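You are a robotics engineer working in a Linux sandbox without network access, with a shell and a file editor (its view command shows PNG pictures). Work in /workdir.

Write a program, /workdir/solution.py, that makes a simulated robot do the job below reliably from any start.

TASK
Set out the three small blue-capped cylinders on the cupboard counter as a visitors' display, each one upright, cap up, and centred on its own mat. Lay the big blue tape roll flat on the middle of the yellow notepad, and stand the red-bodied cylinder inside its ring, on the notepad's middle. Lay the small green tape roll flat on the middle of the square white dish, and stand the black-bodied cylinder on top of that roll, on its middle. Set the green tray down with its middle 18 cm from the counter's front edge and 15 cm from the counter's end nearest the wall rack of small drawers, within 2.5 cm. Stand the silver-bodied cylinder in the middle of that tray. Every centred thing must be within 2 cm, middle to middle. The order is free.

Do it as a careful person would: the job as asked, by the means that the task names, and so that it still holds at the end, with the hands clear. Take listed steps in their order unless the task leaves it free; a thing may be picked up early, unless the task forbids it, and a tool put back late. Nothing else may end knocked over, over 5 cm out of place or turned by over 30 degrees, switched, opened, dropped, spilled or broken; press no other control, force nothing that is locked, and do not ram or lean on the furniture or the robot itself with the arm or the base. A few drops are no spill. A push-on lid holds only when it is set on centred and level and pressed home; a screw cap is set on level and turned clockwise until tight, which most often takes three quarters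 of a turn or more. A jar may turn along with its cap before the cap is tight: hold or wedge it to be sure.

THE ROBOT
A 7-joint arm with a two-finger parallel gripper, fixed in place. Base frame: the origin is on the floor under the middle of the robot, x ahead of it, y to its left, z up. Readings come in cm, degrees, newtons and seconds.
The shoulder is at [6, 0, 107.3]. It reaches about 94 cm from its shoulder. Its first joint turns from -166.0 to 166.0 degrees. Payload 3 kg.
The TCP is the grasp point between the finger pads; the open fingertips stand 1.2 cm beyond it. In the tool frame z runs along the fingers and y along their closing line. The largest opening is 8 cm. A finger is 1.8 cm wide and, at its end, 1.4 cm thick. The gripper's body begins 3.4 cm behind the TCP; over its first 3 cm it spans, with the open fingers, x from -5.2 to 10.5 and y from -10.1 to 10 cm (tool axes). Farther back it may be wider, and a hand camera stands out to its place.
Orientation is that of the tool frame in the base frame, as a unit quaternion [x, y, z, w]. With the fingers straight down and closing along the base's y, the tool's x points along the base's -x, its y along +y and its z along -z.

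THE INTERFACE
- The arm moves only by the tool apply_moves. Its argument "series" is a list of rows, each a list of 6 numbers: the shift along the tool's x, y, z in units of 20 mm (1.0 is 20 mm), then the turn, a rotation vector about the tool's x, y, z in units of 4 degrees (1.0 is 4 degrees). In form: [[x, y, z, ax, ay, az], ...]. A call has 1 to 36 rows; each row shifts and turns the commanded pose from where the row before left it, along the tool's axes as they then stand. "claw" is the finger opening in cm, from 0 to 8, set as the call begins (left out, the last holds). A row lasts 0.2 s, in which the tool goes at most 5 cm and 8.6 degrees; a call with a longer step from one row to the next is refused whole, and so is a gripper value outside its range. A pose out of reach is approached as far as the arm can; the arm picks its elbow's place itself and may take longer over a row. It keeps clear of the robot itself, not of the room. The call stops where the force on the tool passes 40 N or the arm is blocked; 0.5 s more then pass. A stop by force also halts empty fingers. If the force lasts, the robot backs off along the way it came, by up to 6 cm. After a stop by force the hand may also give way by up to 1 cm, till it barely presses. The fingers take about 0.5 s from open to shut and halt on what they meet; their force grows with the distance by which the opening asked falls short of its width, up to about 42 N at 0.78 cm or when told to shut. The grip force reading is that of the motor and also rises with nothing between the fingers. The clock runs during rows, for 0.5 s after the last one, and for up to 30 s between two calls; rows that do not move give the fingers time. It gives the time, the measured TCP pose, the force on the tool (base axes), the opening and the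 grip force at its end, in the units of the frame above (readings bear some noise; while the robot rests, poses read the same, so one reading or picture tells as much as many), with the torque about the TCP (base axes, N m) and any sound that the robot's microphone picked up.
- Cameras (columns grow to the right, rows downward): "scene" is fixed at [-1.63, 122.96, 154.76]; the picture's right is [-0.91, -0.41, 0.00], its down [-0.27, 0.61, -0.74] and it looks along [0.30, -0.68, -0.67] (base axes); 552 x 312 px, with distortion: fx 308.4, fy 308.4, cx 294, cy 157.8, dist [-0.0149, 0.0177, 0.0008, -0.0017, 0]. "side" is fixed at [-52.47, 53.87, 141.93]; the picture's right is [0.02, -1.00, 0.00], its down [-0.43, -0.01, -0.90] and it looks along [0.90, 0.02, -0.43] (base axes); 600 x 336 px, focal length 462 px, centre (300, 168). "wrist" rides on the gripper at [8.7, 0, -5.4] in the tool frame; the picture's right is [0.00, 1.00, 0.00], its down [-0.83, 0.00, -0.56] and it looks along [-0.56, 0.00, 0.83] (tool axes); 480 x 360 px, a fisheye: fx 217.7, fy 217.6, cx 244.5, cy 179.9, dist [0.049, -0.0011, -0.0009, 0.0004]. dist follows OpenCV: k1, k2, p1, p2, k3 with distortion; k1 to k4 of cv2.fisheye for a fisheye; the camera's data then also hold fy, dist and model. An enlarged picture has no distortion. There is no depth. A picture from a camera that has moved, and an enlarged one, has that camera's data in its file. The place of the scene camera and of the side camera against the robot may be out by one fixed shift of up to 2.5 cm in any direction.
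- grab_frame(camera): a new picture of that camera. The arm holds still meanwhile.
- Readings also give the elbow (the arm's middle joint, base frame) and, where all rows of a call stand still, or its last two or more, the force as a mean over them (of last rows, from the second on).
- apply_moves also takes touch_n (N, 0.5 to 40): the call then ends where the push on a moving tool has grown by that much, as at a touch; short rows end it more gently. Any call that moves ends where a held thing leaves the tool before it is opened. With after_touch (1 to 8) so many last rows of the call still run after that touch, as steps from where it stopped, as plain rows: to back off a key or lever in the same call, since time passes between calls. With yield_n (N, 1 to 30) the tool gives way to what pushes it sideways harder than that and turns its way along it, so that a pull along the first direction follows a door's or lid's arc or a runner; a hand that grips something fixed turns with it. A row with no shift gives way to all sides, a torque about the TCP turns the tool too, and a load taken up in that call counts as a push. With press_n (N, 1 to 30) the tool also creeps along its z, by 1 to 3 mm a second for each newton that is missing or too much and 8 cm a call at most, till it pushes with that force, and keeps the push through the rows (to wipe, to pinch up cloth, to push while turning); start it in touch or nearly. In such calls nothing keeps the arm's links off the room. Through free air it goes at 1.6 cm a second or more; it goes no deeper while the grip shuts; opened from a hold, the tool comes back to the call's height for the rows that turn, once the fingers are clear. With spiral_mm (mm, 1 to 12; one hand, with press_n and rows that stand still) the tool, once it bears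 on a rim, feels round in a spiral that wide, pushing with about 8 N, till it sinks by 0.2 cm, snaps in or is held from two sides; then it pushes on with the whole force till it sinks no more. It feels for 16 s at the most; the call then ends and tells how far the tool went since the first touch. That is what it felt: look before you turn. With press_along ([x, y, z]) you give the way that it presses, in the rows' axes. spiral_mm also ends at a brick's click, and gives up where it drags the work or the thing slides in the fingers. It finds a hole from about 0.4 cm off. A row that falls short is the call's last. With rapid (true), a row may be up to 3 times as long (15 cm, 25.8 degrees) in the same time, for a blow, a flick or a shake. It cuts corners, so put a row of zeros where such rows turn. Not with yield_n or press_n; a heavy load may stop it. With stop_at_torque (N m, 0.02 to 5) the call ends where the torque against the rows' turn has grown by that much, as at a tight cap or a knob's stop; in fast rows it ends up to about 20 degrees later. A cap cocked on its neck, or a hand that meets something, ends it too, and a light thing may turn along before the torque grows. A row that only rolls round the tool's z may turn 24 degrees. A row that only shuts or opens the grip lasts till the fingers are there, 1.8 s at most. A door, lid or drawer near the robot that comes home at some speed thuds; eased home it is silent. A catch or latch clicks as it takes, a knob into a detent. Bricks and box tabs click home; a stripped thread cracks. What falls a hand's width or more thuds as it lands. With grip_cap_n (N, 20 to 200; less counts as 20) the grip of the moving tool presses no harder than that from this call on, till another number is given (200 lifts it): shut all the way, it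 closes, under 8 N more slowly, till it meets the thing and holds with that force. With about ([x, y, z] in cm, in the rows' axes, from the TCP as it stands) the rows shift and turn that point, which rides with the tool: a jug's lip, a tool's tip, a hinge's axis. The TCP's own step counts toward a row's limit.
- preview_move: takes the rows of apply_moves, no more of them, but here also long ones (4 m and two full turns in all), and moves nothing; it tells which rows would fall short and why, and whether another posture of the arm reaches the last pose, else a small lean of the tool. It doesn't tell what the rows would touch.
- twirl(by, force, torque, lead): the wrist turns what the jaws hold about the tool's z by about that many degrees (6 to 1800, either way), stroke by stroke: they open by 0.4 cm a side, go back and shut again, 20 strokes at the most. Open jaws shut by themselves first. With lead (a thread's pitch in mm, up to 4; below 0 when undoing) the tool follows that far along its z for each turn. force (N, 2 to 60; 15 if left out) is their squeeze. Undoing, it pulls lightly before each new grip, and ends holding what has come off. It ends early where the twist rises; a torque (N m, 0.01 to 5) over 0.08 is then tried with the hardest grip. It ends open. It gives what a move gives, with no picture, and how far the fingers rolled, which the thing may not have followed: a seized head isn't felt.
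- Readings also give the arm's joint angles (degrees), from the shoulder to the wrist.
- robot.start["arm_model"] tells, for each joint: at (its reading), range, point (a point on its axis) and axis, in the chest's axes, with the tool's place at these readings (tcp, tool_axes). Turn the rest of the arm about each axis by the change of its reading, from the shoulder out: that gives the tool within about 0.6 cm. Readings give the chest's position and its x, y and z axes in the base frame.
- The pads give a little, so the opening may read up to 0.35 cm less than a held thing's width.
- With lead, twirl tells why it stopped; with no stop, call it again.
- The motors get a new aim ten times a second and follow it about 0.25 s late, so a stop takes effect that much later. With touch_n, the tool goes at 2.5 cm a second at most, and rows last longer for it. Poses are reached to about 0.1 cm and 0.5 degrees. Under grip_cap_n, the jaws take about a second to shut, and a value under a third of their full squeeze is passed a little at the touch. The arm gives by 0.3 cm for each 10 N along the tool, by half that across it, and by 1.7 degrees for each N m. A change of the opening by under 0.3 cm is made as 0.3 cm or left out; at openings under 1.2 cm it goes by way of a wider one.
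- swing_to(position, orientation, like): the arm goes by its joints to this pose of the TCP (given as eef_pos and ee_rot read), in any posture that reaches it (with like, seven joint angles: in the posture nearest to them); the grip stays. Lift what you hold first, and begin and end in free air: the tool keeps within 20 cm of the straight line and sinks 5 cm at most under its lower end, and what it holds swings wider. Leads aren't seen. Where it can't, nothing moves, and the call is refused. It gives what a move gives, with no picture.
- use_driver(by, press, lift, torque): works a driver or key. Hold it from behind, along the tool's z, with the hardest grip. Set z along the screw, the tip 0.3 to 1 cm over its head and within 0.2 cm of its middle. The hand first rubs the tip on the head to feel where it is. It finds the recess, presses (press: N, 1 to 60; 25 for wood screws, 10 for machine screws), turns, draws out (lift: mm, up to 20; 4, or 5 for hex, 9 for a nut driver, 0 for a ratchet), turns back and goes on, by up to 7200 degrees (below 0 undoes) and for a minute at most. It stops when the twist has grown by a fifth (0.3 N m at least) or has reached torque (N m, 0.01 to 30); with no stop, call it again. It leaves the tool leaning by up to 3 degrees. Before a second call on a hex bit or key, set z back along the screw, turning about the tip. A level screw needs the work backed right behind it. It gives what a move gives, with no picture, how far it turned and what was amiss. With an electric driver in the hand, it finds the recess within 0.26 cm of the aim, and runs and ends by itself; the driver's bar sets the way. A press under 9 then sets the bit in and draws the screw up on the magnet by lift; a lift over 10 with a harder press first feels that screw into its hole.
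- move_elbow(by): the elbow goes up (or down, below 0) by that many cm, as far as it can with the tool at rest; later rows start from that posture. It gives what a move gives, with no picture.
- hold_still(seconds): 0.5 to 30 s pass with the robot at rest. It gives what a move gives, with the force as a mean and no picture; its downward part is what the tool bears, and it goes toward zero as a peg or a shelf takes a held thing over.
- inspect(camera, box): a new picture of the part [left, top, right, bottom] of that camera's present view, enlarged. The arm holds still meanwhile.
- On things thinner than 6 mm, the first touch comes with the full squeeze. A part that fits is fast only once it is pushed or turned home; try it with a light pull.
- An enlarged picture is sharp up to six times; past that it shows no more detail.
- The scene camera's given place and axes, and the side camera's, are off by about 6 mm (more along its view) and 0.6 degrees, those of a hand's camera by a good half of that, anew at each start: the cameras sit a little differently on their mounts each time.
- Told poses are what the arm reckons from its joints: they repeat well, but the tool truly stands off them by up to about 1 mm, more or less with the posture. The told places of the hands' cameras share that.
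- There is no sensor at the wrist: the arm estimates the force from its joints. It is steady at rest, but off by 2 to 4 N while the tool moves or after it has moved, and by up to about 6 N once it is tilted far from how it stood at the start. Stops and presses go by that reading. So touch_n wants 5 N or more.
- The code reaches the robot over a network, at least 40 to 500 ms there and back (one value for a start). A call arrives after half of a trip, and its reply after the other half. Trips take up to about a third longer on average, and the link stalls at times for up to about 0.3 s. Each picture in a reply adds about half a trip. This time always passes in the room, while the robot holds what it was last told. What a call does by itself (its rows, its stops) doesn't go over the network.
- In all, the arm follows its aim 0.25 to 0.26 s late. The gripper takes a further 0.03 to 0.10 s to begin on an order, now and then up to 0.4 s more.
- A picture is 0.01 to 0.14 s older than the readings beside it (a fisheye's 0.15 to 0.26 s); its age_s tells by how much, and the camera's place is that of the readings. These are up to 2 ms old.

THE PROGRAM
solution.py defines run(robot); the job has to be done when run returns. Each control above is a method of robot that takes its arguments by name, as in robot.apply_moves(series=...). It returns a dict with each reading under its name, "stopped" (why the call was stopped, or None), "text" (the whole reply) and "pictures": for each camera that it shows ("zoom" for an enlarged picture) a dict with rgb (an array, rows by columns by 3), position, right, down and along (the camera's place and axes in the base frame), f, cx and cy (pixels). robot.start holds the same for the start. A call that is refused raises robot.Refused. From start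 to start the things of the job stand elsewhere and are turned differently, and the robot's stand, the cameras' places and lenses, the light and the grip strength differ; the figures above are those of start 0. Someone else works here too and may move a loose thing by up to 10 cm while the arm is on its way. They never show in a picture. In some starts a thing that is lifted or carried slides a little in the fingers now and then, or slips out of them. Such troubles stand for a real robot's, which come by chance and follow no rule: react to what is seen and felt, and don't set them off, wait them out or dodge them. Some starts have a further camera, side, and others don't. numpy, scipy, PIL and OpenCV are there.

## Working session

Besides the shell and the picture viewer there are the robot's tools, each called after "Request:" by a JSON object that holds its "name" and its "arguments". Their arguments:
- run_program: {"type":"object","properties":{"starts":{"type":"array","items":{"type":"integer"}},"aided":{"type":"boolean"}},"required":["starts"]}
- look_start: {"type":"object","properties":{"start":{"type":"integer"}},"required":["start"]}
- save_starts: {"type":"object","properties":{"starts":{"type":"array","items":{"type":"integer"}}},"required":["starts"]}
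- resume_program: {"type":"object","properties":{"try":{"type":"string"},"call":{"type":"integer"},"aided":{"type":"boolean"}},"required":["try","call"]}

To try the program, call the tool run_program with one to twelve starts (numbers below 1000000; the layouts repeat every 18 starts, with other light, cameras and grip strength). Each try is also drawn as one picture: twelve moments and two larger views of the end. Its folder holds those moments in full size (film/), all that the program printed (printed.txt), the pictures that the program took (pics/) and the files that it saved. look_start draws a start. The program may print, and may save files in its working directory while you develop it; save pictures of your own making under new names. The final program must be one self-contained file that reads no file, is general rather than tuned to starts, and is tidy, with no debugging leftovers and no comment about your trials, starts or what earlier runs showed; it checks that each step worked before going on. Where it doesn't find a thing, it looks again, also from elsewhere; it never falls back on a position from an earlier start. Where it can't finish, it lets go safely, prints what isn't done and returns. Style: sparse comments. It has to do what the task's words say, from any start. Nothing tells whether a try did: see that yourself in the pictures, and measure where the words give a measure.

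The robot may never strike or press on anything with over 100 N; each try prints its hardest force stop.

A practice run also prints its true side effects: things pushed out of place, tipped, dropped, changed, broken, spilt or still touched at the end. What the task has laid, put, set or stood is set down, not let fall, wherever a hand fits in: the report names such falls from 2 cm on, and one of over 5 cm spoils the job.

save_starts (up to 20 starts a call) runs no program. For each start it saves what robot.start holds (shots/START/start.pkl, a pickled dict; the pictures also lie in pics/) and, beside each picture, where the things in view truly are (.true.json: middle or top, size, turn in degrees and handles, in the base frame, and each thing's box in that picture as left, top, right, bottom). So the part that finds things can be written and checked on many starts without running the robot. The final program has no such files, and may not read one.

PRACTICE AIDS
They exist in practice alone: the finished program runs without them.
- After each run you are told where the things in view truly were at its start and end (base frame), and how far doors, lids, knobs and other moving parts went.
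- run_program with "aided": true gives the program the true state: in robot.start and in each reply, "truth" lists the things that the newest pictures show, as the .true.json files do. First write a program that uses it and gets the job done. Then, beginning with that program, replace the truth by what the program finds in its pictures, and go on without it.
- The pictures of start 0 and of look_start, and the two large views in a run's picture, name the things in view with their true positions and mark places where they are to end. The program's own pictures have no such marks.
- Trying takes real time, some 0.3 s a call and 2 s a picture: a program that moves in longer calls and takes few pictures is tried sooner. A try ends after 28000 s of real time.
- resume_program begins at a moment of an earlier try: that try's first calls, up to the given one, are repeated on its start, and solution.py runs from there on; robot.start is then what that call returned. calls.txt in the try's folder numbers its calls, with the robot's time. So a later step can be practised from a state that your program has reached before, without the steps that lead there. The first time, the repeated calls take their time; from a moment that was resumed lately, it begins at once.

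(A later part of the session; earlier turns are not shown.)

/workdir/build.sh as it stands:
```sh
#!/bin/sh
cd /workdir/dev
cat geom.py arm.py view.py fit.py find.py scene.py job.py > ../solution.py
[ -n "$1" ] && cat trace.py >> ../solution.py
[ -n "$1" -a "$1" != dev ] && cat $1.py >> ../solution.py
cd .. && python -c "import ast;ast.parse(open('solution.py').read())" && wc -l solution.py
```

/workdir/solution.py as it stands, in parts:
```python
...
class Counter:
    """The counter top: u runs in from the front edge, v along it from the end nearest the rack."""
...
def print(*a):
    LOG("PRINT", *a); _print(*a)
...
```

Request:
{"name": "run_program", "arguments": {"starts": [322,323,324,325,326,327,328,329]}}

```text
start 322: the program ran to its end; ended at 368 s after 199 calls; force stops 0; side effects: none; picture: runs/024_start322/film.png
truly, at the start (base frame, cm): masking tape middle [33.4, 44.1, 90.7], turned 176.0 degrees; notepad middle [75.0, 20.0, 89.9], turned -90.0 degrees; finished large-bore cylinder middle [48.0, 21.0, 90.7], turned 180.0 degrees; insulating tape middle [39.5, -6.1, 90.4], turned 63.0 degrees; weighing dish top [34.7, 31.4, 89.8], turned -34.0 degrees; finished small-bore cylinder middle [48.0, 32.0, 90.7], turned -180.0 degrees; finished goods tray middle [68.2, -2.6, 90.2], turned -90.0 degrees; cupboard counter top [50.0, 25.0, 89.5], turned -180.0 degrees; finished large-bore cylinder middle [37.0, 22.0, 90.7], turned -180.0 degrees; finished goods tray top [68.2, -2.6, 89.8], turned -90.0 degrees; batch card middle [40.0, 10.0, 89.7], its own corners [[36.2, 16.3, 89.5], [36.2, 3.7, 89.5], [43.8, 3.7, 89.5], [43.8, 16.3, 89.5]], 100% lying open; cylinder cap middle [37.0, 22.0, 92.0], turned 180.0 degrees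; cylinder cap middle [48.0, 21.0, 92.0], turned 180.0 degrees; large piston middle [37.0, 22.0, 91.0], turned 120.0 degrees; cylinder cap middle [48.0, 32.0, 92.0], turned 180.0 degrees; weighing dish middle [34.7, 31.4, 90.0], turned -34.0 degrees
truly, at the end (base frame, cm): masking tape middle [74.7, 21.0, 91.5], turned -49.0 degrees; notepad middle [75.0, 20.0, 89.9], turned -90.0 degrees; finished large-bore cylinder middle [75.0, 20.0, 91.5], turned -25.0 degrees; insulating tape middle [34.7, 31.4, 90.7], turned 61.0 degrees; weighing dish top [34.8, 31.4, 89.8], turned -34.0 degrees; finished small-bore cylinder middle [34.8, 31.6, 92.9], turned 175.0 degrees; finished goods tray middle [46.5, -6.6, 90.2], turned -90.0 degrees; cupboard counter top [50.0, 25.0, 89.5], turned -180.0 degrees; finished large-bore cylinder middle [46.4, -7.0, 91.0], turned 180.0 degrees; finished goods tray top [46.5, -6.6, 89.8], turned -90.0 degrees; cylinder cap middle [46.4, -7.0, 92.3], turned 180.0 degrees; large piston middle [46.5, -7.0, 91.3], turned 120.0 degrees; batch card middle [40.0, 10.0, 89.7], its own corners [[36.2, 16.3, 89.5], [36.2, 3.7, 89.5], [43.8, 3.7, 89.5], [43.8, 16.3, 89.5]], 100% lying open; bolts drawer middle [82.2, -0.7, 114.1], slid to 0.0 (shut 0.0, open 10.5); rework drawer middle [82.2, -10.1, 114.1], slid to 0.0 (shut 0.0, open 10.5); pistons drawer middle [82.2, 8.7, 114.1], slid to 0.0 (shut 0.0, open 10.5)
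truly, parts that move: bolts drawer slides from 0 (shut) to 105 (open) mm: 0 at the start, 0 to 0 on the way, 0 at the end; rework drawer slides from 0 (shut) to 105 (open) mm: 0 at the start, 0 to 0 on the way, 0 at the end; pistons drawer slides from 0 (shut) to 105 (open) mm: 0 at the start, 0 to 0 on the way, 0 at the end; springs drawer slides from 0 (shut) to 105 (open) mm: 0 at the start, 0 to 0 on the way, 0 at the end
The display is set out.

start 323: the program ran to its end; ended at 359 s after 197 calls; force stops 0; side effects: none; picture: runs/024_start323/film.png
truly, at the start (base frame, cm): masking tape middle [7.8, 65.8, 90.7], turned -135.0 degrees; notepad middle [49.5, 70.7, 89.9], turned -45.0 degrees; finished large-bore cylinder middle [29.7, 52.3, 90.7], turned -135.0 degrees; insulating tape middle [40.4, 30.3, 90.4], turned 19.0 degrees; weighing dish top [12.4, 51.1, 89.8], turned 91.0 degrees; finished small-bore cylinder middle [21.9, 60.1, 90.7], turned -135.0 degrees; finished goods tray middle [59.0, 48.9, 90.2], turned -45.0 degrees; cupboard counter top [28.3, 56.6, 89.5], turned -135.0 degrees; finished large-bore cylinder middle [21.2, 45.3, 90.7], turned -135.0 degrees; finished goods tray top [59.0, 48.9, 89.8], turned -45.0 degrees; batch card middle [31.8, 38.9, 89.7], its own corners [[24.7, 40.7, 89.5], [33.6, 31.7, 89.5], [39.0, 37.1, 89.5], [30.0, 46.1, 89.5]], 100% lying open; cylinder cap middle [21.2, 45.3, 92.0], turned -135.0 degrees
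truly, at the end (base frame, cm): masking tape middle [48.7, 71.0, 91.5], turned -150.0 degrees; notepad middle [49.5, 70.7, 89.9], turned -45.0 degrees; finished large-bore cylinder middle [49.6, 70.7, 91.5], turned 23.0 degrees; insulating tape middle [12.3, 51.3, 90.7], turned 16.0 degrees; weighing dish top [12.4, 51.2, 89.8], turned 91.0 degrees; finished small-bore cylinder middle [12.3, 51.2, 92.9], turned -142.0 degrees; finished goods tray middle [48.0, 31.5, 90.2], turned -45.0 degrees; cupboard counter top [28.3, 56.6, 89.5], turned -135.0 degrees; finished large-bore cylinder middle [48.0, 31.4, 91.0], turned -139.0 degrees; finished goods tray top [48.0, 31.5, 89.8], turned -45.0 degrees; cylinder cap middle [48.0, 31.4, 92.3], turned -139.0 degrees; large piston middle [48.1, 31.4, 91.3], turned 161.0 degrees; batch card middle [31.8, 38.9, 89.7], its own corners [[24.7, 40.7, 89.5], [33.6, 31.7, 89.5], [39.0, 37.1, 89.5], [30.0, 46.1, 89.5]], 100% lying open; cylinder cap middle [12.3, 51.2, 94.2], turned -142.0 degrees; weighing dish middle [12.4, 51.2, 90.0], turned 91.0 degrees
truly, parts that move: bolts drawer slides from 0 (shut) to 105 (open) mm: 0 at the start, 0 to 0 on the way, 0 at the end; rework drawer slides from 0 (shut) to 105 (open) mm: 0 at the start, 0 to 0 on the way, 0 at the end; pistons drawer slides from 0 (shut) to 105 (open) mm: 0 at the start, 0 to 0 on the way, 0 at the end; springs drawer slides from 0 (shut) to 105 (open) mm: 0 at the start, 0 to 0 on the way, 0 at the end
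The display is set out.

start 324: the program ran to its end; ended at 392 s after 240 calls; force stops 0; side effects: none; picture: runs/024_start324/film.png
truly, at the start (base frame, cm): masking tape middle [11.3, 62.2, 90.7], turned -135.0 degrees; notepad middle [53.0, 67.2, 89.9], turned -45.0 degrees; finished large-bore cylinder middle [33.2, 48.8, 90.7], turned -135.0 degrees; insulating tape middle [48.0, 27.4, 90.4], turned 141.0 degrees; weighing dish top [15.8, 47.6, 89.8], turned 108.0 degrees; finished small-bore cylinder middle [25.5, 56.6, 90.7], turned -135.0 degrees; finished goods tray middle [66.6, 44.5, 90.2], turned -45.0 degrees; cupboard counter top [31.8, 53.0, 89.5], turned -135.0 degrees; finished large-bore cylinder middle [24.7, 41.7, 90.7], turned -135.0 degrees; finished goods tray top [66.6, 44.5, 89.8], turned -45.0 degrees; cylinder cap middle [33.2, 48.8, 92.0], turned -135.0 degrees; cylinder cap middle [24.7, 41.7, 92.0], turned -135.0 degrees; cylinder cap middle [25.5, 56.6, 92.0], turned -135.0 degrees; large piston middle [24.7, 41.7, 91.0], turned 165.0 degrees; weighing dish middle [15.8, 47.6, 90.0], turned 108.0 degrees; batch card middle [35.4, 35.4, 89.7], its own corners [[28.2, 37.2, 89.5], [37.2, 28.2, 89.5], [42.5, 33.6, 89.5], [33.6, 42.5, 89.5]], 100% lying open
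truly, at the end (base frame, cm): masking tape middle [52.0, 67.4, 91.5], turned -152.0 degrees; notepad middle [53.0, 67.2, 89.9], turned -45.0 degrees; finished large-bore cylinder middle [53.0, 67.1, 91.5], turned 39.0 degrees; insulating tape middle [15.8, 47.7, 90.7], turned 128.0 degrees; weighing dish top [15.8, 47.7, 89.8], turned 108.0 degrees; finished small-bore cylinder middle [15.8, 47.6, 92.9], turned -142.0 degrees; finished goods tray middle [51.5, 28.0, 90.2], turned -45.0 degrees; cupboard counter top [31.8, 53.0, 89.5], turned -135.0 degrees; finished large-bore cylinder middle [51.7, 27.8, 91.0], turned -139.0 degrees; finished goods tray top [51.5, 28.0, 89.8], turned -45.0 degrees; cylinder cap middle [51.7, 27.8, 92.3], turned -139.0 degrees; large piston middle [51.7, 27.7, 91.3], turned 154.0 degrees; batch card middle [35.4, 35.4, 89.7], its own corners [[28.2, 37.2, 89.5], [37.2, 28.2, 89.5], [42.5, 33.6, 89.5], [33.6, 42.5, 89.5]], 100% lying open; cylinder cap middle [15.8, 47.6, 94.2], turned -142.0 degrees; weighing dish middle [15.8, 47.7, 90.0], turned 108.0 degrees
truly, parts that move: bolts drawer slides from 0 (shut) to 105 (open) mm: 0 at the start, 0 to 0 on the way, 0 at the end; rework drawer slides from 0 (shut) to 105 (open) mm: 0 at the start, 0 to 0 on the way, 0 at the end; pistons drawer slides from 0 (shut) to 105 (open) mm: 0 at the start, 0 to 0 on the way, 0 at the end; springs drawer slides from 0 (shut) to 105 (open) mm: 0 at the start, 0 to 0 on the way, 0 at the end
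Trying again: the green tape roll slipped out of the fingers.
Trying again: the green tray slipped out of the fingers.
Trying again: the silver cylinder slipped out of the fingers.
The display is set out.

start 325: the program ran to its end; ended at 350 s after 204 calls; force stops 0; side effects: none; picture: runs/024_start325/film.png
truly, at the start (base frame, cm): masking tape middle [-0.1, 57.9, 90.7], turned -57.0 degrees; notepad middle [45.9, 67.2, 89.9], turned -45.0 degrees; finished large-bore cylinder middle [26.2, 48.8, 90.7], turned -135.0 degrees; insulating tape middle [41.3, 26.0, 90.4], turned -117.0 degrees; weighing dish top [9.9, 49.5, 89.8], turned -135.0 degrees; finished small-bore cylinder middle [18.4, 56.6, 90.7], turned -135.0 degrees; finished goods tray middle [57.3, 44.6, 90.2], turned -45.0 degrees; cupboard counter top [24.7, 53.0, 89.5], turned -135.0 degrees; finished large-bore cylinder middle [17.7, 41.7, 90.7], turned -135.0 degrees; finished goods tray top [57.3, 44.6, 89.8], turned -45.0 degrees; cylinder cap middle [17.7, 41.7, 92.0], turned -135.0 degrees; weighing dish middle [9.9, 49.5, 90.0], turned -135.0 degrees; cylinder cap middle [18.4, 56.6, 92.0], turned -135.0 degrees; cylinder cap middle [26.2, 48.8, 92.0], turned -135.0 degrees; batch card middle [28.3, 35.4, 89.7], its own corners [[21.1, 37.2, 89.5], [30.1, 28.2, 89.5], [35.4, 33.6, 89.5], [26.5, 42.5, 89.5]], 100% lying open; sponge middle [-5.0, 72.8, 91.1]
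truly, at the end (base frame, cm): masking tape middle [45.0, 67.7, 91.5], turned 84.0 degrees; notepad middle [45.9, 67.2, 89.9], turned -45.0 degrees; finished large-bore cylinder middle [45.9, 67.1, 91.5], turned 37.0 degrees; insulating tape middle [9.9, 49.6, 90.7], turned -128.0 degrees; weighing dish top [9.9, 49.7, 89.8], turned -135.0 degrees; finished small-bore cylinder middle [10.1, 49.5, 92.9], turned -143.0 degrees; finished goods tray middle [44.5, 28.0, 90.2], turned -45.0 degrees; cupboard counter top [24.7, 53.0, 89.5], turned -135.0 degrees; finished large-bore cylinder middle [44.8, 27.8, 91.0], turned -129.0 degrees; finished goods tray top [44.5, 28.0, 89.8], turned -45.0 degrees; cylinder cap middle [44.8, 27.8, 92.3], turned -129.0 degrees; large piston middle [44.8, 27.8, 91.3], turned 171.0 degrees; batch card middle [28.3, 35.4, 89.7], its own corners [[21.1, 37.2, 89.5], [30.1, 28.2, 89.5], [35.4, 33.6, 89.5], [26.5, 42.5, 89.5]], 100% lying open; cylinder cap middle [10.1, 49.5, 94.2], turned -143.0 degrees; weighing dish middle [9.9, 49.7, 90.0], turned -135.0 degrees; bolts drawer middle [65.6, 57.6, 114.1], slid to 0.0 (shut 0.0, open 10.5)
truly, parts that move: rework drawer slides from 0 (shut) to 105 (open) mm: 0 at the start, 0 to 0 on the way, 0 at the end; bolts drawer slides from 0 (shut) to 105 (open) mm: 0 at the start, 0 to 0 on the way, 0 at the end; pistons drawer slides from 0 (shut) to 105 (open) mm: 0 at the start, 0 to 0 on the way, 0 at the end; springs drawer slides from 0 (shut) to 105 (open) mm: 0 at the start, 0 to 0 on the way, 0 at the end
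The display is set out.

start 326: the program ran to its end; ended at 316 s after 199 calls; force stops 0; side effects: none; picture: runs/024_start326/film.png
truly, at the start (base frame, cm): masking tape middle [0.7, 58.7, 90.7], turned -135.0 degrees; notepad middle [39.2, 64.0, 89.9], turned -40.0 degrees; finished large-bore cylinder middle [22.6, 45.3, 90.7], turned -135.0 degrees; insulating tape middle [32.4, 39.9, 90.4], turned -132.0 degrees; weighing dish top [3.4, 43.7, 89.8], turned 126.0 degrees; finished small-bore cylinder middle [14.8, 53.0, 90.7], turned -135.0 degrees; finished goods tray middle [53.6, 43.1, 90.2], turned -45.0 degrees; cupboard counter top [21.2, 49.5, 89.5], turned -135.0 degrees; finished large-bore cylinder middle [14.1, 38.2, 90.7], turned -135.0 degrees; finished goods tray top [53.6, 43.1, 89.8], turned -45.0 degrees; bolts drawer middle [62.1, 54.1, 114.1], slid to 0.0 (shut 0.0, open 10.5); rework drawer middle [68.8, 47.4, 114.1], slid to 0.0 (shut 0.0, open 10.5); pistons drawer middle [55.5, 60.7, 114.1], slid to 0.0 (shut 0.0, open 10.5); springs drawer middle [48.8, 67.4, 114.1], slid to 0.0 (shut 0.0, open 10.5); batch card middle [24.7, 31.8, 89.7], its own corners [[17.6, 33.6, 89.5], [26.5, 24.6, 89.5], [31.9, 30.0, 89.5], [22.9, 39.0, 89.5]], 100% lying open; cylinder cap middle [22.6, 45.3, 92.0], turned -135.0 degrees
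truly, at the end (base frame, cm): masking tape middle [38.2, 64.7, 91.5], turned -153.0 degrees; notepad middle [39.2, 64.0, 89.9], turned -40.0 degrees; finished large-bore cylinder middle [39.2, 64.2, 91.5], turned 34.0 degrees; insulating tape middle [3.3, 43.8, 90.7], turned -140.0 degrees; weighing dish top [3.4, 43.7, 89.8], turned 126.0 degrees; finished small-bore cylinder middle [3.3, 43.9, 92.9], turned -137.0 degrees; finished goods tray middle [41.2, 24.6, 90.2], turned -45.0 degrees; cupboard counter top [21.2, 49.5, 89.5], turned -135.0 degrees; finished large-bore cylinder middle [41.3, 24.3, 91.0], turned -133.0 degrees; finished goods tray top [41.2, 24.6, 89.8], turned -45.0 degrees; cylinder cap middle [41.3, 24.3, 92.3], turned -133.0 degrees; large piston middle [41.3, 24.3, 91.3], turned 167.0 degrees; batch card middle [24.7, 31.8, 89.7], its own corners [[17.6, 33.6, 89.5], [26.5, 24.6, 89.5], [31.9, 30.0, 89.5], [22.9, 39.0, 89.5]], 100% lying open; bolts drawer middle [62.1, 54.1, 114.1], slid to 0.0 (shut 0.0, open 10.5); rework drawer middle [68.8, 47.4, 114.1], slid to 0.0 (shut 0.0, open 10.5); pistons drawer middle [55.5, 60.7, 114.1], slid to 0.0 (shut 0.0, open 10.5)
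truly, parts that move: bolts drawer slides from 0 (shut) to 105 (open) mm: 0 at the start, 0 to 0 on the way, 0 at the end; rework drawer slides from 0 (shut) to 105 (open) mm: 0 at the start, 0 to 0 on the way, 0 at the end; pistons drawer slides from 0 (shut) to 105 (open) mm: 0 at the start, 0 to 0 on the way, 0 at the end; springs drawer slides from 0 (shut) to 105 (open) mm: 0 at the start, 0 to 0 on the way, 0 at the end
Trying again: the silver cylinder had been taken for the black cylinder.
The display is set out.

start 327: the program ran to its end; ended at 307 s after 196 calls; force stops 0; side effects: none; picture: runs/024_start327/film.png
truly, at the start (base frame, cm): masking tape middle [49.6, 35.7, 90.7], turned -88.0 degrees; notepad middle [77.6, 13.2, 89.9], turned -87.0 degrees; finished large-bore cylinder middle [53.0, 11.0, 90.7], turned 180.0 degrees; insulating tape middle [58.4, -5.5, 90.4], turned -87.0 degrees; weighing dish top [37.0, 29.9, 89.8], turned -101.0 degrees; finished small-bore cylinder middle [53.0, 22.0, 90.7], turned -180.0 degrees; finished goods tray middle [71.2, -16.0, 90.2], turned -90.0 degrees; cupboard counter top [55.0, 15.0, 89.5], turned -180.0 degrees; finished large-bore cylinder middle [42.0, 12.0, 90.7], turned -180.0 degrees; finished goods tray top [71.2, -16.0, 89.8], turned -90.0 degrees; weighing dish middle [37.0, 29.9, 90.0], turned -101.0 degrees; sponge middle [48.0, 50.0, 91.1]; cylinder cap middle [53.0, 22.0, 92.0], turned 180.0 degrees; cylinder cap middle [42.0, 12.0, 92.0], turned 180.0 degrees; cylinder cap middle [53.0, 11.0, 92.0], turned 180.0 degrees; microfibre cloth middle [73.1, 41.9, 89.8], its own corners [[56.5, 58.9, 89.8], [56.3, 26.5, 89.9], [88.6, 25.7, 89.8], [88.8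, 58.0, 90.0]], 100% lying open
truly, at the end (base frame, cm): masking tape middle [77.6, 14.1, 91.5], turned -118.0 degrees; notepad middle [77.6, 13.2, 89.9], turned -87.0 degrees; finished large-bore cylinder middle [77.7, 13.1, 91.5], turned -18.0 degrees; insulating tape middle [37.0, 29.9, 90.7], turned -97.0 degrees; weighing dish top [37.0, 29.9, 89.8], turned -101.0 degrees; finished small-bore cylinder middle [37.0, 30.0, 92.9], turned 169.0 degrees; finished goods tray middle [51.5, -16.8, 90.2], turned -90.0 degrees; cupboard counter top [55.0, 15.0, 89.5], turned -180.0 degrees; finished large-bore cylinder middle [51.4, -17.0, 91.0], turned -174.0 degrees; finished goods tray top [51.5, -16.8, 89.8], turned -90.0 degrees; cylinder cap middle [51.4, -17.0, 92.3], turned -174.0 degrees; large piston middle [51.4, -17.0, 91.3], turned 126.0 degrees; batch card middle [45.0, 0.0, 89.7], its own corners [[41.2, 6.3, 89.5], [41.2, -6.3, 89.5], [48.8, -6.3, 89.5], [48.8, 6.3, 89.5]], 100% lying open; bolts drawer middle [87.2, -10.7, 114.1], slid to 0.0 (shut 0.0, open 10.5); pistons drawer middle [87.2, -1.3, 114.1], slid to 0.0 (shut 0.0, open 10.5); rework drawer middle [87.2, -20.1, 114.1], slid to 0.0 (shut 0.0, open 10.5)
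truly, parts that move: bolts drawer slides from 0 (shut) to 105 (open) mm: 0 at the start, 0 to 0 on the way, 0 at the end; rework drawer slides from 0 (shut) to 105 (open) mm: 0 at the start, 0 to 0 on the way, 0 at the end; pistons drawer slides from 0 (shut) to 105 (open) mm: 0 at the start, 0 to 0 on the way, 0 at the end; springs drawer slides from 0 (shut) to 105 (open) mm: 0 at the start, 0 to 0 on the way, 0 at the end
The display is set out.

start 328: the program ran to its end; ended at 308 s after 195 calls; force stops 0; side effects: none; picture: runs/024_start328/film.png
truly, at the start (base frame, cm): masking tape middle [45.4, 41.1, 90.7], turned -10.0 degrees; notepad middle [78.6, 16.1, 89.9], turned -84.0 degrees; finished large-bore cylinder middle [53.0, 16.0, 90.7], turned 180.0 degrees; insulating tape middle [37.1, 4.1, 90.4], turned 5.0 degrees; weighing dish top [36.9, 25.4, 89.8], turned 100.0 degrees; finished small-bore cylinder middle [53.0, 27.0, 90.7], turned -180.0 degrees; finished goods tray middle [72.2, -9.8, 90.2], turned -90.0 degrees; cupboard counter top [55.0, 20.0, 89.5], turned -180.0 degrees; finished large-bore cylinder middle [42.0, 17.0, 90.7], turned -180.0 degrees; finished goods tray top [72.2, -9.8, 89.8], turned -90.0 degrees; weighing dish middle [36.9, 25.4, 90.0], turned 100.0 degrees; cylinder cap middle [42.0, 17.0, 92.0], turned 180.0 degrees; cylinder cap middle [53.0, 27.0, 92.0], turned 180.0 degrees; cylinder cap middle [53.0, 16.0, 92.0], turned 180.0 degrees; batch card middle [45.0, 5.0, 89.7], its own corners [[41.2, 11.3, 89.5], [41.2, -1.3, 89.5], [48.8, -1.3, 89.5], [48.8, 11.3, 89.5]], 100% lying open; sponge middle [48.0, 55.0, 91.1]
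truly, at the end (base frame, cm): masking tape middle [78.6, 17.2, 91.5], turned -43.0 degrees; notepad middle [78.6, 16.1, 89.9], turned -84.0 degrees; finished large-bore cylinder middle [78.7, 16.1, 91.5], turned -7.0 degrees; insulating tape middle [37.0, 25.5, 90.7], turned 7.0 degrees; weighing dish top [37.0, 25.4, 89.8], turned 100.0 degrees; finished small-bore cylinder middle [37.0, 25.5, 92.9], turned 175.0 degrees; finished goods tray middle [51.4, -11.6, 90.2], turned -90.0 degrees; cupboard counter top [55.0, 20.0, 89.5], turned -180.0 degrees; finished large-bore cylinder middle [51.4, -11.9, 91.0], turned -175.0 degrees; finished goods tray top [51.4, -11.6, 89.8], turned -90.0 degrees; cylinder cap middle [51.4, -11.9, 92.3], turned -175.0 degrees; large piston middle [51.4, -11.8, 91.3], turned 126.0 degrees; batch card middle [45.0, 5.0, 89.7], its own corners [[41.2, 11.3, 89.5], [41.2, -1.3, 89.5], [48.8, -1.3, 89.5], [48.8, 11.3, 89.5]], 100% lying open; cylinder cap middle [37.0, 25.5, 94.2], turned 175.0 degrees; weighing dish middle [37.0, 25.4, 90.0], turned 100.0 degrees; bolts drawer middle [87.2, -5.7, 114.1], slid to 0.0 (shut 0.0, open 10.5)
truly, parts that move: bolts drawer slides from 0 (shut) to 105 (open) mm: 0 at the start, 0 to 0 on the way, 0 at the end; rework drawer slides from 0 (shut) to 105 (open) mm: 0 at the start, 0 to 0 on the way, 0 at the end; pistons drawer slides from 0 (shut) to 105 (open) mm: 0 at the start, 0 to 0 on the way, 0 at the end; springs drawer slides from 0 (shut) to 105 (open) mm: 0 at the start, 0 to 0 on the way, 0 at the end
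The display is set out.

start 329: the program ran to its end; ended at 358 s after 213 calls; force stops 0; side effects: none; picture: runs/024_start329/film.png
truly, at the start (base frame, cm): masking tape middle [7.8, 65.8, 90.7], turned -135.0 degrees; notepad middle [49.5, 70.7, 89.9], turned -45.0 degrees; finished large-bore cylinder middle [29.7, 52.3, 90.7], turned -135.0 degrees; insulating tape middle [52.7, 33.9, 90.4], turned -7.0 degrees; weighing dish top [15.3, 53.8, 89.8], turned -178.0 degrees; finished small-bore cylinder middle [21.9, 60.1, 90.7], turned -135.0 degrees; finished goods tray middle [60.8, 48.1, 90.2], turned -45.0 degrees; cupboard counter top [28.3, 56.6, 89.5], turned -135.0 degrees; finished large-bore cylinder middle [21.2, 45.3, 90.7], turned -135.0 degrees; finished goods tray top [60.8, 48.1, 89.8], turned -45.0 degrees; weighing dish middle [15.3, 53.8, 90.0], turned -178.0 degrees; cylinder cap middle [21.2, 45.3, 92.0], turned -135.0 degrees; cylinder cap middle [21.9, 60.1, 92.0], turned -135.0 degrees; cylinder cap middle [29.7, 52.3, 92.0], turned -135.0 degrees; sponge middle [-1.4, 76.4, 91.1]; batch card middle [31.8, 38.9, 89.7], its own corners [[24.6, 40.7, 89.5], [33.6, 31.7, 89.5], [39.0, 37.1, 89.5], [30.0, 46.1, 89.5]], 100% lying open
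truly, at the end (base frame, cm): masking tape middle [48.5, 71.1, 91.5], turned -151.0 degrees; notepad middle [49.5, 70.7, 89.9], turned -45.0 degrees; finished large-bore cylinder middle [49.5, 70.7, 91.5], turned 23.0 degrees; insulating tape middle [15.3, 53.8, 90.7], turned -8.0 degrees; weighing dish top [15.3, 53.9, 89.8], turned -178.0 degrees; finished small-bore cylinder middle [15.4, 53.8, 92.9], turned -161.0 degrees; finished goods tray middle [48.1, 31.5, 90.2], turned -45.0 degrees; cupboard counter top [28.3, 56.6, 89.5], turned -135.0 degrees; finished large-bore cylinder middle [48.2, 31.3, 91.0], turned -140.0 degrees; finished goods tray top [48.1, 31.5, 89.8], turned -45.0 degrees; cylinder cap middle [48.2, 31.3, 92.3], turned -140.0 degrees; large piston middle [48.3, 31.3, 91.3], turned 160.0 degrees; batch card middle [31.8, 38.9, 89.7], its own corners [[24.6, 40.7, 89.5], [33.6, 31.7, 89.5], [39.0, 37.1, 89.5], [30.0, 46.1, 89.5]], 100% lying open; cylinder cap middle [15.4, 53.8, 94.2], turned -161.0 degrees; weighing dish middle [15.3, 53.9, 90.0], turned -178.0 degrees
truly, parts that move: bolts drawer slides from 0 (shut) to 105 (open) mm: 0 at the start, 0 to 0 on the way, 0 at the end; rework drawer slides from 0 (shut) to 105 (open) mm: 0 at the start, 0 to 0 on the way, 0 at the end; pistons drawer slides from 0 (shut) to 105 (open) mm: 0 at the start, 0 to 0 on the way, 0 at the end; springs drawer slides from 0 (shut) to 105 (open) mm: 0 at the start, 0 to 0 on the way, 0 at the end
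Trying again: the green tray slipped out of the fingers.
The display is set out.
```

```bash
cd /workdir && python summ.py 'runs/024*' | cut -c1-300 | sed 's/sw //g'; ./build.sh && cat > lint.py <<'E'
import ast,collections,re
src=open('solution.py').read();t=ast.parse(src)
words=collections.Counter(re.findall(r'\w+',src))
for n in ast.walk(t):
    if isinstance(n,(ast.FunctionDef,ast.ClassDef)) and words[n.name]<2 and not n.name.startswith('__'): print('unused def',n.name)
    if isinstance(n,(ast.Import,ast.ImportFrom)):
        for a in n.names:
            if words[a.asname or a.name]<2: print('unused import',a.name)
    if isinstance(n,ast.FunctionDef):
        st={x.id for x in ast.walk(n) if isinstance(x,ast.Name) and isinstance(x.ctx,ast.Store)}|{a.arg for a in n.args.args}
        ld={x.id for x in ast.walk(n) if isinstance(x,ast.Name) and isinstance(x.ctx,ast.Load)}
        u=st-ld-{'_','self'}
        if u: print('unused local',n.name,u)
for n in t.body:
    if isinstance(n,ast.Assign):
        for x in ast.walk(n.targets[0]):
            if isinstance(x,ast.Name) and words[x.id]<2: print('unused const',x.id)
at=collections.Counter(x.attr for x in ast.walk(t) if isinstance(x,ast.Attribute) and isinstance(x.ctx,ast.Load))
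print('attrs never read',{x.attr for x in ast.walk(t) if isinstance(x,ast.Attribute) and isinstance(x.ctx,ast.Store) and not at[x.attr]})
print('long',[(i+1,len(l)) for i,l in enumerate(src.split('\n')) if len(l)>120])
E
python lint.py
```

```text
024_start322 looks 47 t 364.8 | S z89.56 L91.7 D61.6 roll=0.07 tray=0.81 silver=0.25 red=0.04 ring=1.11 black=0.05 I CPU 10.8
024_start323 looks 46 t 355.6 | S z89.64 L91.7 D62.4 roll=0.22 tray=0.77 silver=0.13 red=0.14 ring=0.98 black=0.13 I CPU 9.5
024_start324 looks 57 t 389.5 | S z89.58 L91.7 D62.4 @9<the green tape roll slipped out of the fingers.> roll=0.10 @19<the green tray slipped out of the fingers.> tray=0.76 @28<the silver cylinder slipped out of the fingers.> silver=0.20 red=0.06 ring=1.04 black=0.08 I CPU 12
024_start325 looks 47 t 346.9 | S z89.56 L91.9 D62.4 roll=0.09 tray=0.78 silver=0.31 red=0.11 ring=1.04 black=0.33 I CPU 10.7
024_start326 looks 47 t 313.8 | S z89.57 L91.9 D62.4 @7<the silver cylinder had been taken for the black cylinder.> roll=0.12 tray=0.94 silver=0.23 red=0.33 ring=1.30 black=0.11 I CPU 10.8
024_start327 looks 47 t 304.6 | S z89.59 L91.9 D62.4 roll=0.12 tray=0.85 silver=0.18 red=0.23 ring=0.96 black=0.04 I CPU 10.6
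024_start328 looks 47 t 305.8 | S z89.57 L92.0 D62.4 roll=0.13 tray=0.82 silver=0.16 red=0.22 ring=1.11 @40 load? black=0.04 I CPU 10.5
024_start329 looks 49 t 355.4 | S z89.50 L91.7 D62.4 roll=0.13 @14<the green tray slipped out of the fingers.> tray=0.79 silver=0.22 red=0.08 ring=1.04 black=0.19 I CPU 10.2
1652 solution.py
unused import least_squares
attrs never read set()
long [(579, 122), (582, 122), (638, 124), (643, 124), (695, 128), (789, 122), (810, 121), (834, 124), (942, 132), (967, 128), (972, 128), (980, 122), (1059, 124), (1076, 123), (1157, 127), (1161, 123), (1345, 121), (1371, 123), (1436, 124), (1454, 123), (1514, 128), (1542, 121)]
```

```bash
cd /workdir && ls && wc -l dev/*.py && cat build.sh && python lint.py
```

```text
build.sh
cframe.py
col.pkl
collect_views.py
colstat.py
dev
dev_v1
dev_v2
dev_v3
devlib.py
ed.py
hand.py
lint.py
mounts.pkl
pics
replay.py
runs
seg.py
sheet.py
shots
simlib.py
solution.py
start0
summ.py
t_b.py
t_bias.py
t_cal.py
t_clut.py
t_col.py
t_col2.py
t_dish.py
t_edge.py
t_find.py
t_lie.py
t_plan.py
t_ref.py
t_room.py
t_tip.py
t_v.py
tools_truth.py
tri.py
   82 dev/aided.py
   85 dev/aided2.py
  125 dev/arm.py
   33 dev/drops.py
  245 dev/find.py
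  189 dev/fit.py
  163 dev/geom.py
  602 dev/job.py
  215 dev/scene.py
   64 dev/trace.py
   13 dev/upside.py
  113 dev/view.py
 1929 total
#!/bin/sh
cd /workdir/dev
cat geom.py arm.py view.py fit.py find.py scene.py job.py > ../solution.py
[ -n "$1" ] && cat trace.py >> ../solution.py
[ -n "$1" -a "$1" != dev ] && cat $1.py >> ../solution.py
cd .. && python -c "import ast;ast.parse(open('solution.py').read())" && wc -l solution.py
unused import least_squares
attrs never read set()
long [(579, 122), (582, 122), (638, 124), (643, 124), (695, 128), (789, 122), (810, 121), (834, 124), (942, 132), (967, 128), (972, 128), (980, 122), (1059, 124), (1076, 123), (1157, 127), (1161, 123), (1345, 121), (1371, 123), (1436, 124), (1454, 123), (1514, 128), (1542, 121)]
```

```bash
cd /workdir && cat dev/geom.py dev/arm.py dev/view.py
```

```text
import numpy as np
import cv2
from scipy import ndimage
from scipy.optimize import least_squares
from scipy.spatial.transform import Rotation

UP = np.array([0.0, 0.0, 1.0])
CYLINDERS = ("red", "black", "silver")

# Sizes in cm. A thing's frame lies in the middle of its underside.
SHAPES = {
    "ring": dict(r=5.6, hole=3.8, h=2.5),
    "roll": dict(r=3.1, hole=1.6, h=1.9),
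    "tray": dict(half=(10.0, 5.75), wall=0.4, floor=0.3, h=1.4),
    "dish": dict(half=(4.0, 4.0), wall=0.4, floor=0.3, h=1.0),
    "pad": dict(half=(14.85, 10.5), h=0.8),
    "rack": dict(half=(8.7, 19.2), h=7.5),
}
SHAPES.update({name: dict(r=2.0, h=2.9) for name in CYLINDERS})


def rot(axis, degrees):
    return Rotation.from_rotvec(np.radians(degrees) * np.asarray(axis, float)).as_matrix()


def unit(v):
    v = np.asarray(v, float)
    return v / np.maximum(np.linalg.norm(v, axis=-1, keepdims=True), 1e-9)


def heading(degrees):
    return np.array([np.cos(np.radians(degrees)), np.sin(np.radians(degrees)), 0.0])


def bearing(v):
    return float(np.degrees(np.arctan2(v[1], v[0])))


def wrap(degrees, about=0.0, period=360.0):
    return (degrees - about + period / 2) % period - period / 2 + about


def apart(a, b):
    return float(np.hypot(a[0] - b[0], a[1] - b[1]))


def box_points(lo, hi, step):
    axes = [np.linspace(a, b, max(2, int(np.ceil((b - a) / step)) + 1)) for a, b in zip(lo, hi)]
    pts = np.stack(np.meshgrid(*axes), -1).reshape(-1, 3)
    return pts[(np.isclose(pts, lo) | np.isclose(pts, hi)).any(1)]


def circle_points(r, heights, n=24):
    a = np.linspace(0, 2 * np.pi, n, endpoint=False)
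    return np.vstack([np.c_[r * np.cos(a), r * np.sin(a), np.full(n, float(h))] for h in heights])


def join(a, b):
    """Signed distance to the overlap of two shapes that extend at right angles to each other."""
    return np.hypot(np.maximum(a, 0), np.maximum(b, 0)) + np.minimum(np.maximum(a, b), 0)


class Thing:
    def __init__(self, name, p, R=None, shape=None):
        self.name = name
        self.p = np.array(p, float)
        self.R = np.eye(3) if R is None else np.array(R, float)
        self.shape = shape or SHAPES[name]

    @property
    def axis(self):
        return self.R[:, 2]

    @property
    def middle(self):
        return self.p + self.axis * self.shape["h"] / 2

    @property
    def top(self):
        upright = abs(self.R[2, 2])
        width = self.shape.get("r") or max(self.shape["half"])
        return self.middle[2] + upright * self.shape["h"] / 2 + width * np.sqrt(max(1 - upright ** 2, 0))

    @property
    def yaw(self):
        return bearing(self.R[:, 0])

    @property
    def lean(self):
        return float(np.degrees(np.arccos(np.clip(self.R[2, 2], -1, 1))))

    def at(self, p, R=None):
        return Thing(self.name, p, self.R if R is None else R, self.shape)

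    def level(self, z):
        return self.at([*self.middle[:2], z], rot(UP, self.yaw))

    def points(self):
        s = self.shape
        if "r" in s:
            local = circle_points(s["r"], (0, s["h"]))
            if "hole" in s:
                local = np.vstack([local, circle_points(s["hole"], (0,))])
        else:
            local = box_points([-s["half"][0], -s["half"][1], 0], [*s["half"], s["h"]], 1.5)
        return local @ self.R.T + self.p

    def distance(self, pts):
        s = self.shape
        q = (pts - self.p) @ self.R
        tall = np.abs(q[..., 2] - s["h"] / 2) - s["h"] / 2
        if "r" in s:
            r = np.hypot(q[..., 0], q[..., 1])
            return join(np.maximum(r - s["r"], s["hole"] - r) if "hole" in s else r - s["r"], tall)
        wide = join(np.abs(q[..., 0]) - s["half"][0], np.abs(q[..., 1]) - s["half"][1])
        if "wall" not in s:
            return join(wide, tall)
        floor = join(wide, np.abs(q[..., 2] - s["floor"] / 2) - s["floor"] / 2)
        return np.minimum(floor, join(np.maximum(wide, -wide - s["wall"]), tall))


class Pose:
    """A tool pose. At tilt 0 the fingers point down and the camera looks along yaw;
    tilt leans the fingers about their closing line so that the camera rises."""

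    def __init__(self, p, yaw, tilt=0.0):
        self.p, self.yaw, self.tilt = np.array(p, float), float(yaw), float(tilt)
        self.R = rot(UP, yaw) @ rot([0, 1, 0], 180 + tilt)

    def shifted(self, d):
        return Pose(self.p + d, self.yaw, self.tilt)

    def at_height(self, z):
        return Pose([self.p[0], self.p[1], z], self.yaw, self.tilt)

    def toward(self, other, s):
        return Pose(self.p + s * (other.p - self.p), self.yaw + s * (other.yaw - self.yaw),
                    self.tilt + s * (other.tilt - self.tilt))

    def steps_to(self, other, cm, degrees):
        turn = np.hypot(other.yaw - self.yaw, other.tilt - self.tilt)
        return max(np.linalg.norm(other.p - self.p) / cm, turn / degrees)


# The hand in the tool frame.
PAD_MIDDLE = 0.3
CAMERA = np.array([8.7, 0.0, -5.4])
PALM = np.vstack([
    box_points([-1.9, -10.2, -6.0], [1.9, 10.2, -3.4], 1.3),
    box_points([-2.4, -10.2, -11.0], [2.4, 10.4, -7.0], 2.5),
    box_points([-5.2, -2.1, -8.3], [-3.0, 2.1, -4.5], 1.4),
    box_points([-1.3, -1.4, -1.2], [1.3, 1.4, 1.2], 1.3) @ rot([0, 1, 0], 34) + [9.25, 0, -6.65],
    box_points([-2.8, -9.0, -16.5], [2.8, -3.0, -11.0], 2.8),
    box_points([-1.0, 4.0, -13.3], [1.0, 10.2, -11.0], 2.5),
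    circle_points(4.5, np.arange(-29.0, -10.0, 1.5), 16)])
FINGER = np.vstack([box_points([-0.9, 0, -0.6], [0.9, 1.45, 1.2], 0.5)] + [
    box_points([-1.0, 0.85 + out, z], [1.0, 1.45 + out, z], 0.5)
    for z, out in ((-1.0, 0.26), (-1.45, 0.55), (-1.9, 0.85), (-2.3, 1.1), (-2.9, 1.1))])


def finger_points(gap):
    one = FINGER + [0, gap / 2, 0]
    return np.vstack([one, one * [1, -1, 1]])

UPPER_ARM, FOREARM = 32.7, 39.3


class Trouble(Exception):
    """A step did not go as planned."""


class Arm:
    def __init__(self, robot):
        self.robot = robot
        self.state = robot.start
        self.shoulder = np.array(robot.start["chest position"]) + robot.start["arm_model"]["point"][0]
        self.pose = self.measured()

    @property
    def tcp(self):
        return np.array(self.state["eef_pos"], float)

    @property
    def axes(self):
        return Rotation.from_quat(self.state["ee_rot"]).as_matrix()

    @property
    def gap(self):
        return float(self.state["finger_gap"])

    def measured(self):
        R = self.axes
        yaw = wrap(bearing(R[:, 1]) - 90, self.azimuth(self.tcp) + 45)
        return Pose(self.tcp, yaw, -np.degrees(np.arctan2(R[:, 2] @ heading(yaw), -R[2, 2])))

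    def azimuth(self, p):
        return bearing(p - self.shoulder)

    def polar(self, radius, azimuth, rise):
        return self.shoulder + radius * heading(azimuth) + rise * UP

    def strain(self, pose):
        """How awkward the pose is for the arm; infinite out of reach."""
        flange = pose.p - 20.7 * pose.R[:, 2] - self.shoulder
        along = flange @ pose.R[:, 2]
        across = np.sqrt(max(flange @ flange - along ** 2, 0.0)) - 8.8
        stretch = np.hypot(along, across)
        inside = min(apart(flange, [0, 0]) - 21, apart(pose.p, self.shoulder) - 23, stretch - 23)
        roll = pose.yaw - self.azimuth(pose.p)
        if stretch > 69 or inside < 0 or not -100 <= roll <= 200:
            return np.inf
        # A hand in line with the forearm makes the wrist spin.
        at_wrist = np.arccos((stretch ** 2 + FOREARM ** 2 - UPPER_ARM ** 2) / (2 * stretch * FOREARM))
        bend = np.degrees(np.arctan2(across, along) - at_wrist) - 12
        sideways = abs(pose.tilt * np.sin(np.radians(roll)))
        return float(ramp(stretch, 63, 69) + ramp(-inside, -6, 0) + ramp(abs(roll - 50), 115, 150) / 2
                     + (sideways / 12) ** 2 + 3 * ramp(-bend, -12, 25))

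    def call(self, control, **arguments):
        try:
            self.state = getattr(self.robot, control)(**arguments)
        except self.robot.Refused as refusal:
            raise Trouble(f"{control} was refused: {refusal}") from None
        return self.state["stopped"]

    def picture(self):
        """A wrist picture, taken again if the arm was still creeping."""
        for _ in range(3):
            before = self.measured()
            picture = self.robot.grab_frame(camera="wrist")["pictures"]["wrist"]
            self.call("hold_still", seconds=0.5)
            if before.steps_to(self.measured(), 0.1, 0.5) < 1:
                break
        return picture

    def move(self, path, pace=3.0, **options):
        """Follows the poses at about pace cm a row. Returns why it stopped short, or None."""
        rows, p, R, last = [], self.tcp, self.axes, self.pose
        for goal in path:
            count = int(np.ceil(1.3 * last.steps_to(goal, pace, min(7.5, 4.0 * pace)))) + 1
            for t in np.arange(1, count + 1) / count:
                pose = last.toward(goal, 0.45 * t + 0.55 * t * t * (3 - 2 * t))
                turn = Rotation.from_matrix(R.T @ pose.R).as_rotvec(degrees=True)
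                parts = int(max(np.linalg.norm(turn) / 8.3, np.linalg.norm(pose.p - p) / 4.8)) + 1
                for _ in range(parts):
                    rows.append([float(x) for x in np.r_[(pose.p - p) @ R / 2, turn / 4] / parts])
                    R = R @ Rotation.from_rotvec(turn / parts, degrees=True).as_matrix()
                p = pose.p
            last = goal
        rows += [[0.0] * 6] * 2
        stopped = None
        while rows and not stopped:
            stopped, rows = self.call("apply_moves", series=rows[:36], **options), rows[36:]
            self.pose = self.measured()
        if not stopped and self.pose.steps_to(last, 0.25, 1.2) > 1:
            self.call("hold_still", seconds=1.0)
            self.pose = self.measured()
        if not stopped and self.pose.steps_to(last, 0.7, 3.0) > 1:
            stopped = "it fell short"
        if not stopped:
            self.pose = last
        return stopped

    def grip(self, gap):
        self.call("apply_moves", series=[[0.0] * 6] * 4, claw=float(np.clip(gap, 0, 8)))

    @property
    def twist(self):
        """How far the arm has wound itself out of its upright plane, in degrees."""
        joints = self.state["joint angles"]
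        return max(abs(joints[2]), abs(joints[4]) / 2)

    def swing(self, pose):
        """Goes by the joints to the pose, or to one a little farther out, in a posture without twist.
        Returns whether it could."""
        azimuth = self.azimuth(pose.p)
        roll = pose.yaw - azimuth
        like = [azimuth, -30.0, 0.0, 135.0, 0.0, 70.0 + pose.tilt * np.cos(np.radians(roll)), -roll]
        for farther in (0, 4, 8, 12):
            try:
                stopped = self.call("swing_to", position=(pose.p + farther * heading(azimuth)).tolist(),
                                    orientation=Rotation.from_matrix(pose.R).as_quat().tolist(), like=like)
            except Trouble:
                continue
            self.call("hold_still", seconds=0.5)
            self.pose = self.measured()
            return not stopped
        return False


class Camera:
    """The wrist camera: its lens, its colour cast and the error of its mount."""

    def __init__(self, picture):
        self.f = np.array([picture["f"], picture["fy"]])
        self.centre = np.array([picture["cx"], picture["cy"]]) - 0.5
        self.dist = np.array(picture["dist"])
        self.mount = np.zeros(6)
        rows, columns = picture["rgb"].shape[:2]
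        self.size = np.array([columns, rows])
        grid = np.stack(np.meshgrid(np.arange(0.5, columns, 2), np.arange(0.5, rows, 2)), -1)
        self.rays = self.unproject(grid)
        pixels = cv2.blur(picture["rgb"].astype(np.float32), (5, 5))[::4, ::4].reshape(-1, 3)
        self.lens = ndimage.binary_erosion(self.rays[..., 2] > np.cos(np.radians(61)), border_value=1)
        grey = pixels[pixels.min(1) > np.maximum(0.7 * pixels.max(1), 50)]
        grey = grey[grey.mean(1) >= np.median(grey.mean(1))]
        self.cast = np.median(grey / grey.mean(1, keepdims=True), 0)

    def bend(self, angle):
        return angle * (1 + sum(k * angle ** (2 * i + 2) for i, k in enumerate(self.dist)))

    def project(self, d):
        r = np.maximum(np.hypot(d[..., 0], d[..., 1]), 1e-9)
        bent = self.bend(np.minimum(np.arctan2(r, d[..., 2]), 1.7))
        return self.centre + self.f * d[..., :2] * (bent / r)[..., None]

    def unproject(self, uv):
        m = (uv - self.centre) / self.f
        r = np.maximum(np.linalg.norm(m, axis=-1), 1e-9)
        table = np.linspace(0, 1.7, 400)
        angle = np.interp(r, self.bend(table), table)
        return np.concatenate([m * (np.sin(angle) / r)[..., None], np.cos(angle)[..., None]], -1)


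def sample(image, uv):
    flat = uv.reshape(-1, 2)
    values = ndimage.map_coordinates(image, [flat[:, 1], flat[:, 0]], order=1, output=np.float32)
    return values.reshape(uv.shape[:-1])


def ramp(x, lo, hi):
    return np.clip((x - lo) / (hi - lo), 0, 1)


class View:
    """One wrist picture, split into maps of how much each pixel has of each colour."""

    def __init__(self, camera, picture, tcp, axes, gap):
        self.camera, self.tcp, self.axes, self.gap = camera, tcp, axes, gap
        self.told_p = tcp + axes @ CAMERA
        self.told_R = np.array([picture["right"], picture["down"], picture["along"]], float).T
        self.free = self.past_hand(tcp, axes, gap)
        rgb = cv2.GaussianBlur(picture["rgb"].astype(np.float32), (0, 0), 0.7) / camera.cast
        rgb /= np.percentile(rgb.max(2)[self.free > 0], 75)
        r, g, b = np.moveaxis(rgb.astype(np.float32), 2, 0)
        top = np.maximum(np.maximum(r, g), b)
        scale = top + 0.15
        self.maps = {
            "blue": ramp((b - np.maximum(r, g)) / scale, 0.06, 0.24),
            "cap": ramp((b - np.maximum(r, g)) / scale, 0.12, 0.52),
            "green": ramp((g - np.maximum(r, b)) / scale, 0.06, 0.20),
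            "warm": ramp((r - b) / scale, 0.06, 0.28),
            "yellow": ramp((np.minimum(r, g) - b) / scale, 0.06, 0.28),
            "red": ramp((r - np.maximum(g, b)) / scale, 0.15, 0.40),
            "tint": ramp((top - np.minimum(np.minimum(r, g), b)) / scale, 0.13, 0.25),
            "light": np.log((r + g + b) / 3 + 0.1)}

    def past_hand(self, tcp, axes, gap):
        origin = (self.told_p - tcp) @ axes
        rays = self.camera.rays @ self.told_R.T @ axes
        boxes = [([-2.4, -10.2, -11.0], [1.9, 10.2, -3.4])]
        for lo, hi, z0, z1 in ((0, 1.45, -0.6, 1.2), (0.9, 2.0, -1.5, -0.6), (1.1, 2.55, -3.4, -1.5)):
            boxes.append(([-0.9, gap / 2 + lo, z0], [0.9, gap / 2 + hi, z1]))
            boxes.append(([-0.9, -gap / 2 - hi, z0], [0.9, -gap / 2 - lo, z1]))
        free = self.camera.lens.copy()
        inverse = 1 / np.where(np.abs(rays) < 1e-6, 1e-6, rays)
        for lo, hi in boxes:
            a, b = (np.array(lo) - 0.3 - origin) * inverse, (np.array(hi) + 0.3 - origin) * inverse
            enter, leave = np.minimum(a, b).max(-1), np.maximum(a, b).min(-1)
            free &= (enter > leave) | (leave < 0)
        return cv2.resize(free.astype(np.float32), tuple(self.camera.size), interpolation=cv2.INTER_NEAREST)

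    def past(self, things):
        """The pixels that neither the hand nor these things take up."""
        free = self.free.copy()
        for thing in things:
            cv2.fillConvexPoly(free, cv2.convexHull(self.pixels(thing.points()).round().astype(np.int32)), 0)
        return free

    def frame(self, mount=None):
        mount = self.camera.mount if mount is None else mount
        return (self.told_p + self.told_R @ mount[:3],
                self.told_R @ Rotation.from_rotvec(np.radians(mount[3:])).as_matrix())

    @property
    def eye(self):
        return self.frame()[0]

    def pixels(self, pts, mount=None):
        eye, R = self.frame(mount)
        return self.camera.project((pts - eye) @ R)

    def on_plane(self, uv, z):
        eye, R = self.frame()
        d = self.camera.unproject(np.asarray(uv, float)) @ R.T
        return eye + d * ((z - eye[2]) / np.minimum(d[..., 2], -0.05))[..., None]

    def look_up(self, key, pts):
        """The map's values at these points, and whether the picture shows them."""
        uv = self.pixels(pts)
        return sample(self.maps[key], uv), (sample(self.free, uv) > 0.99).astype(np.float32)
```

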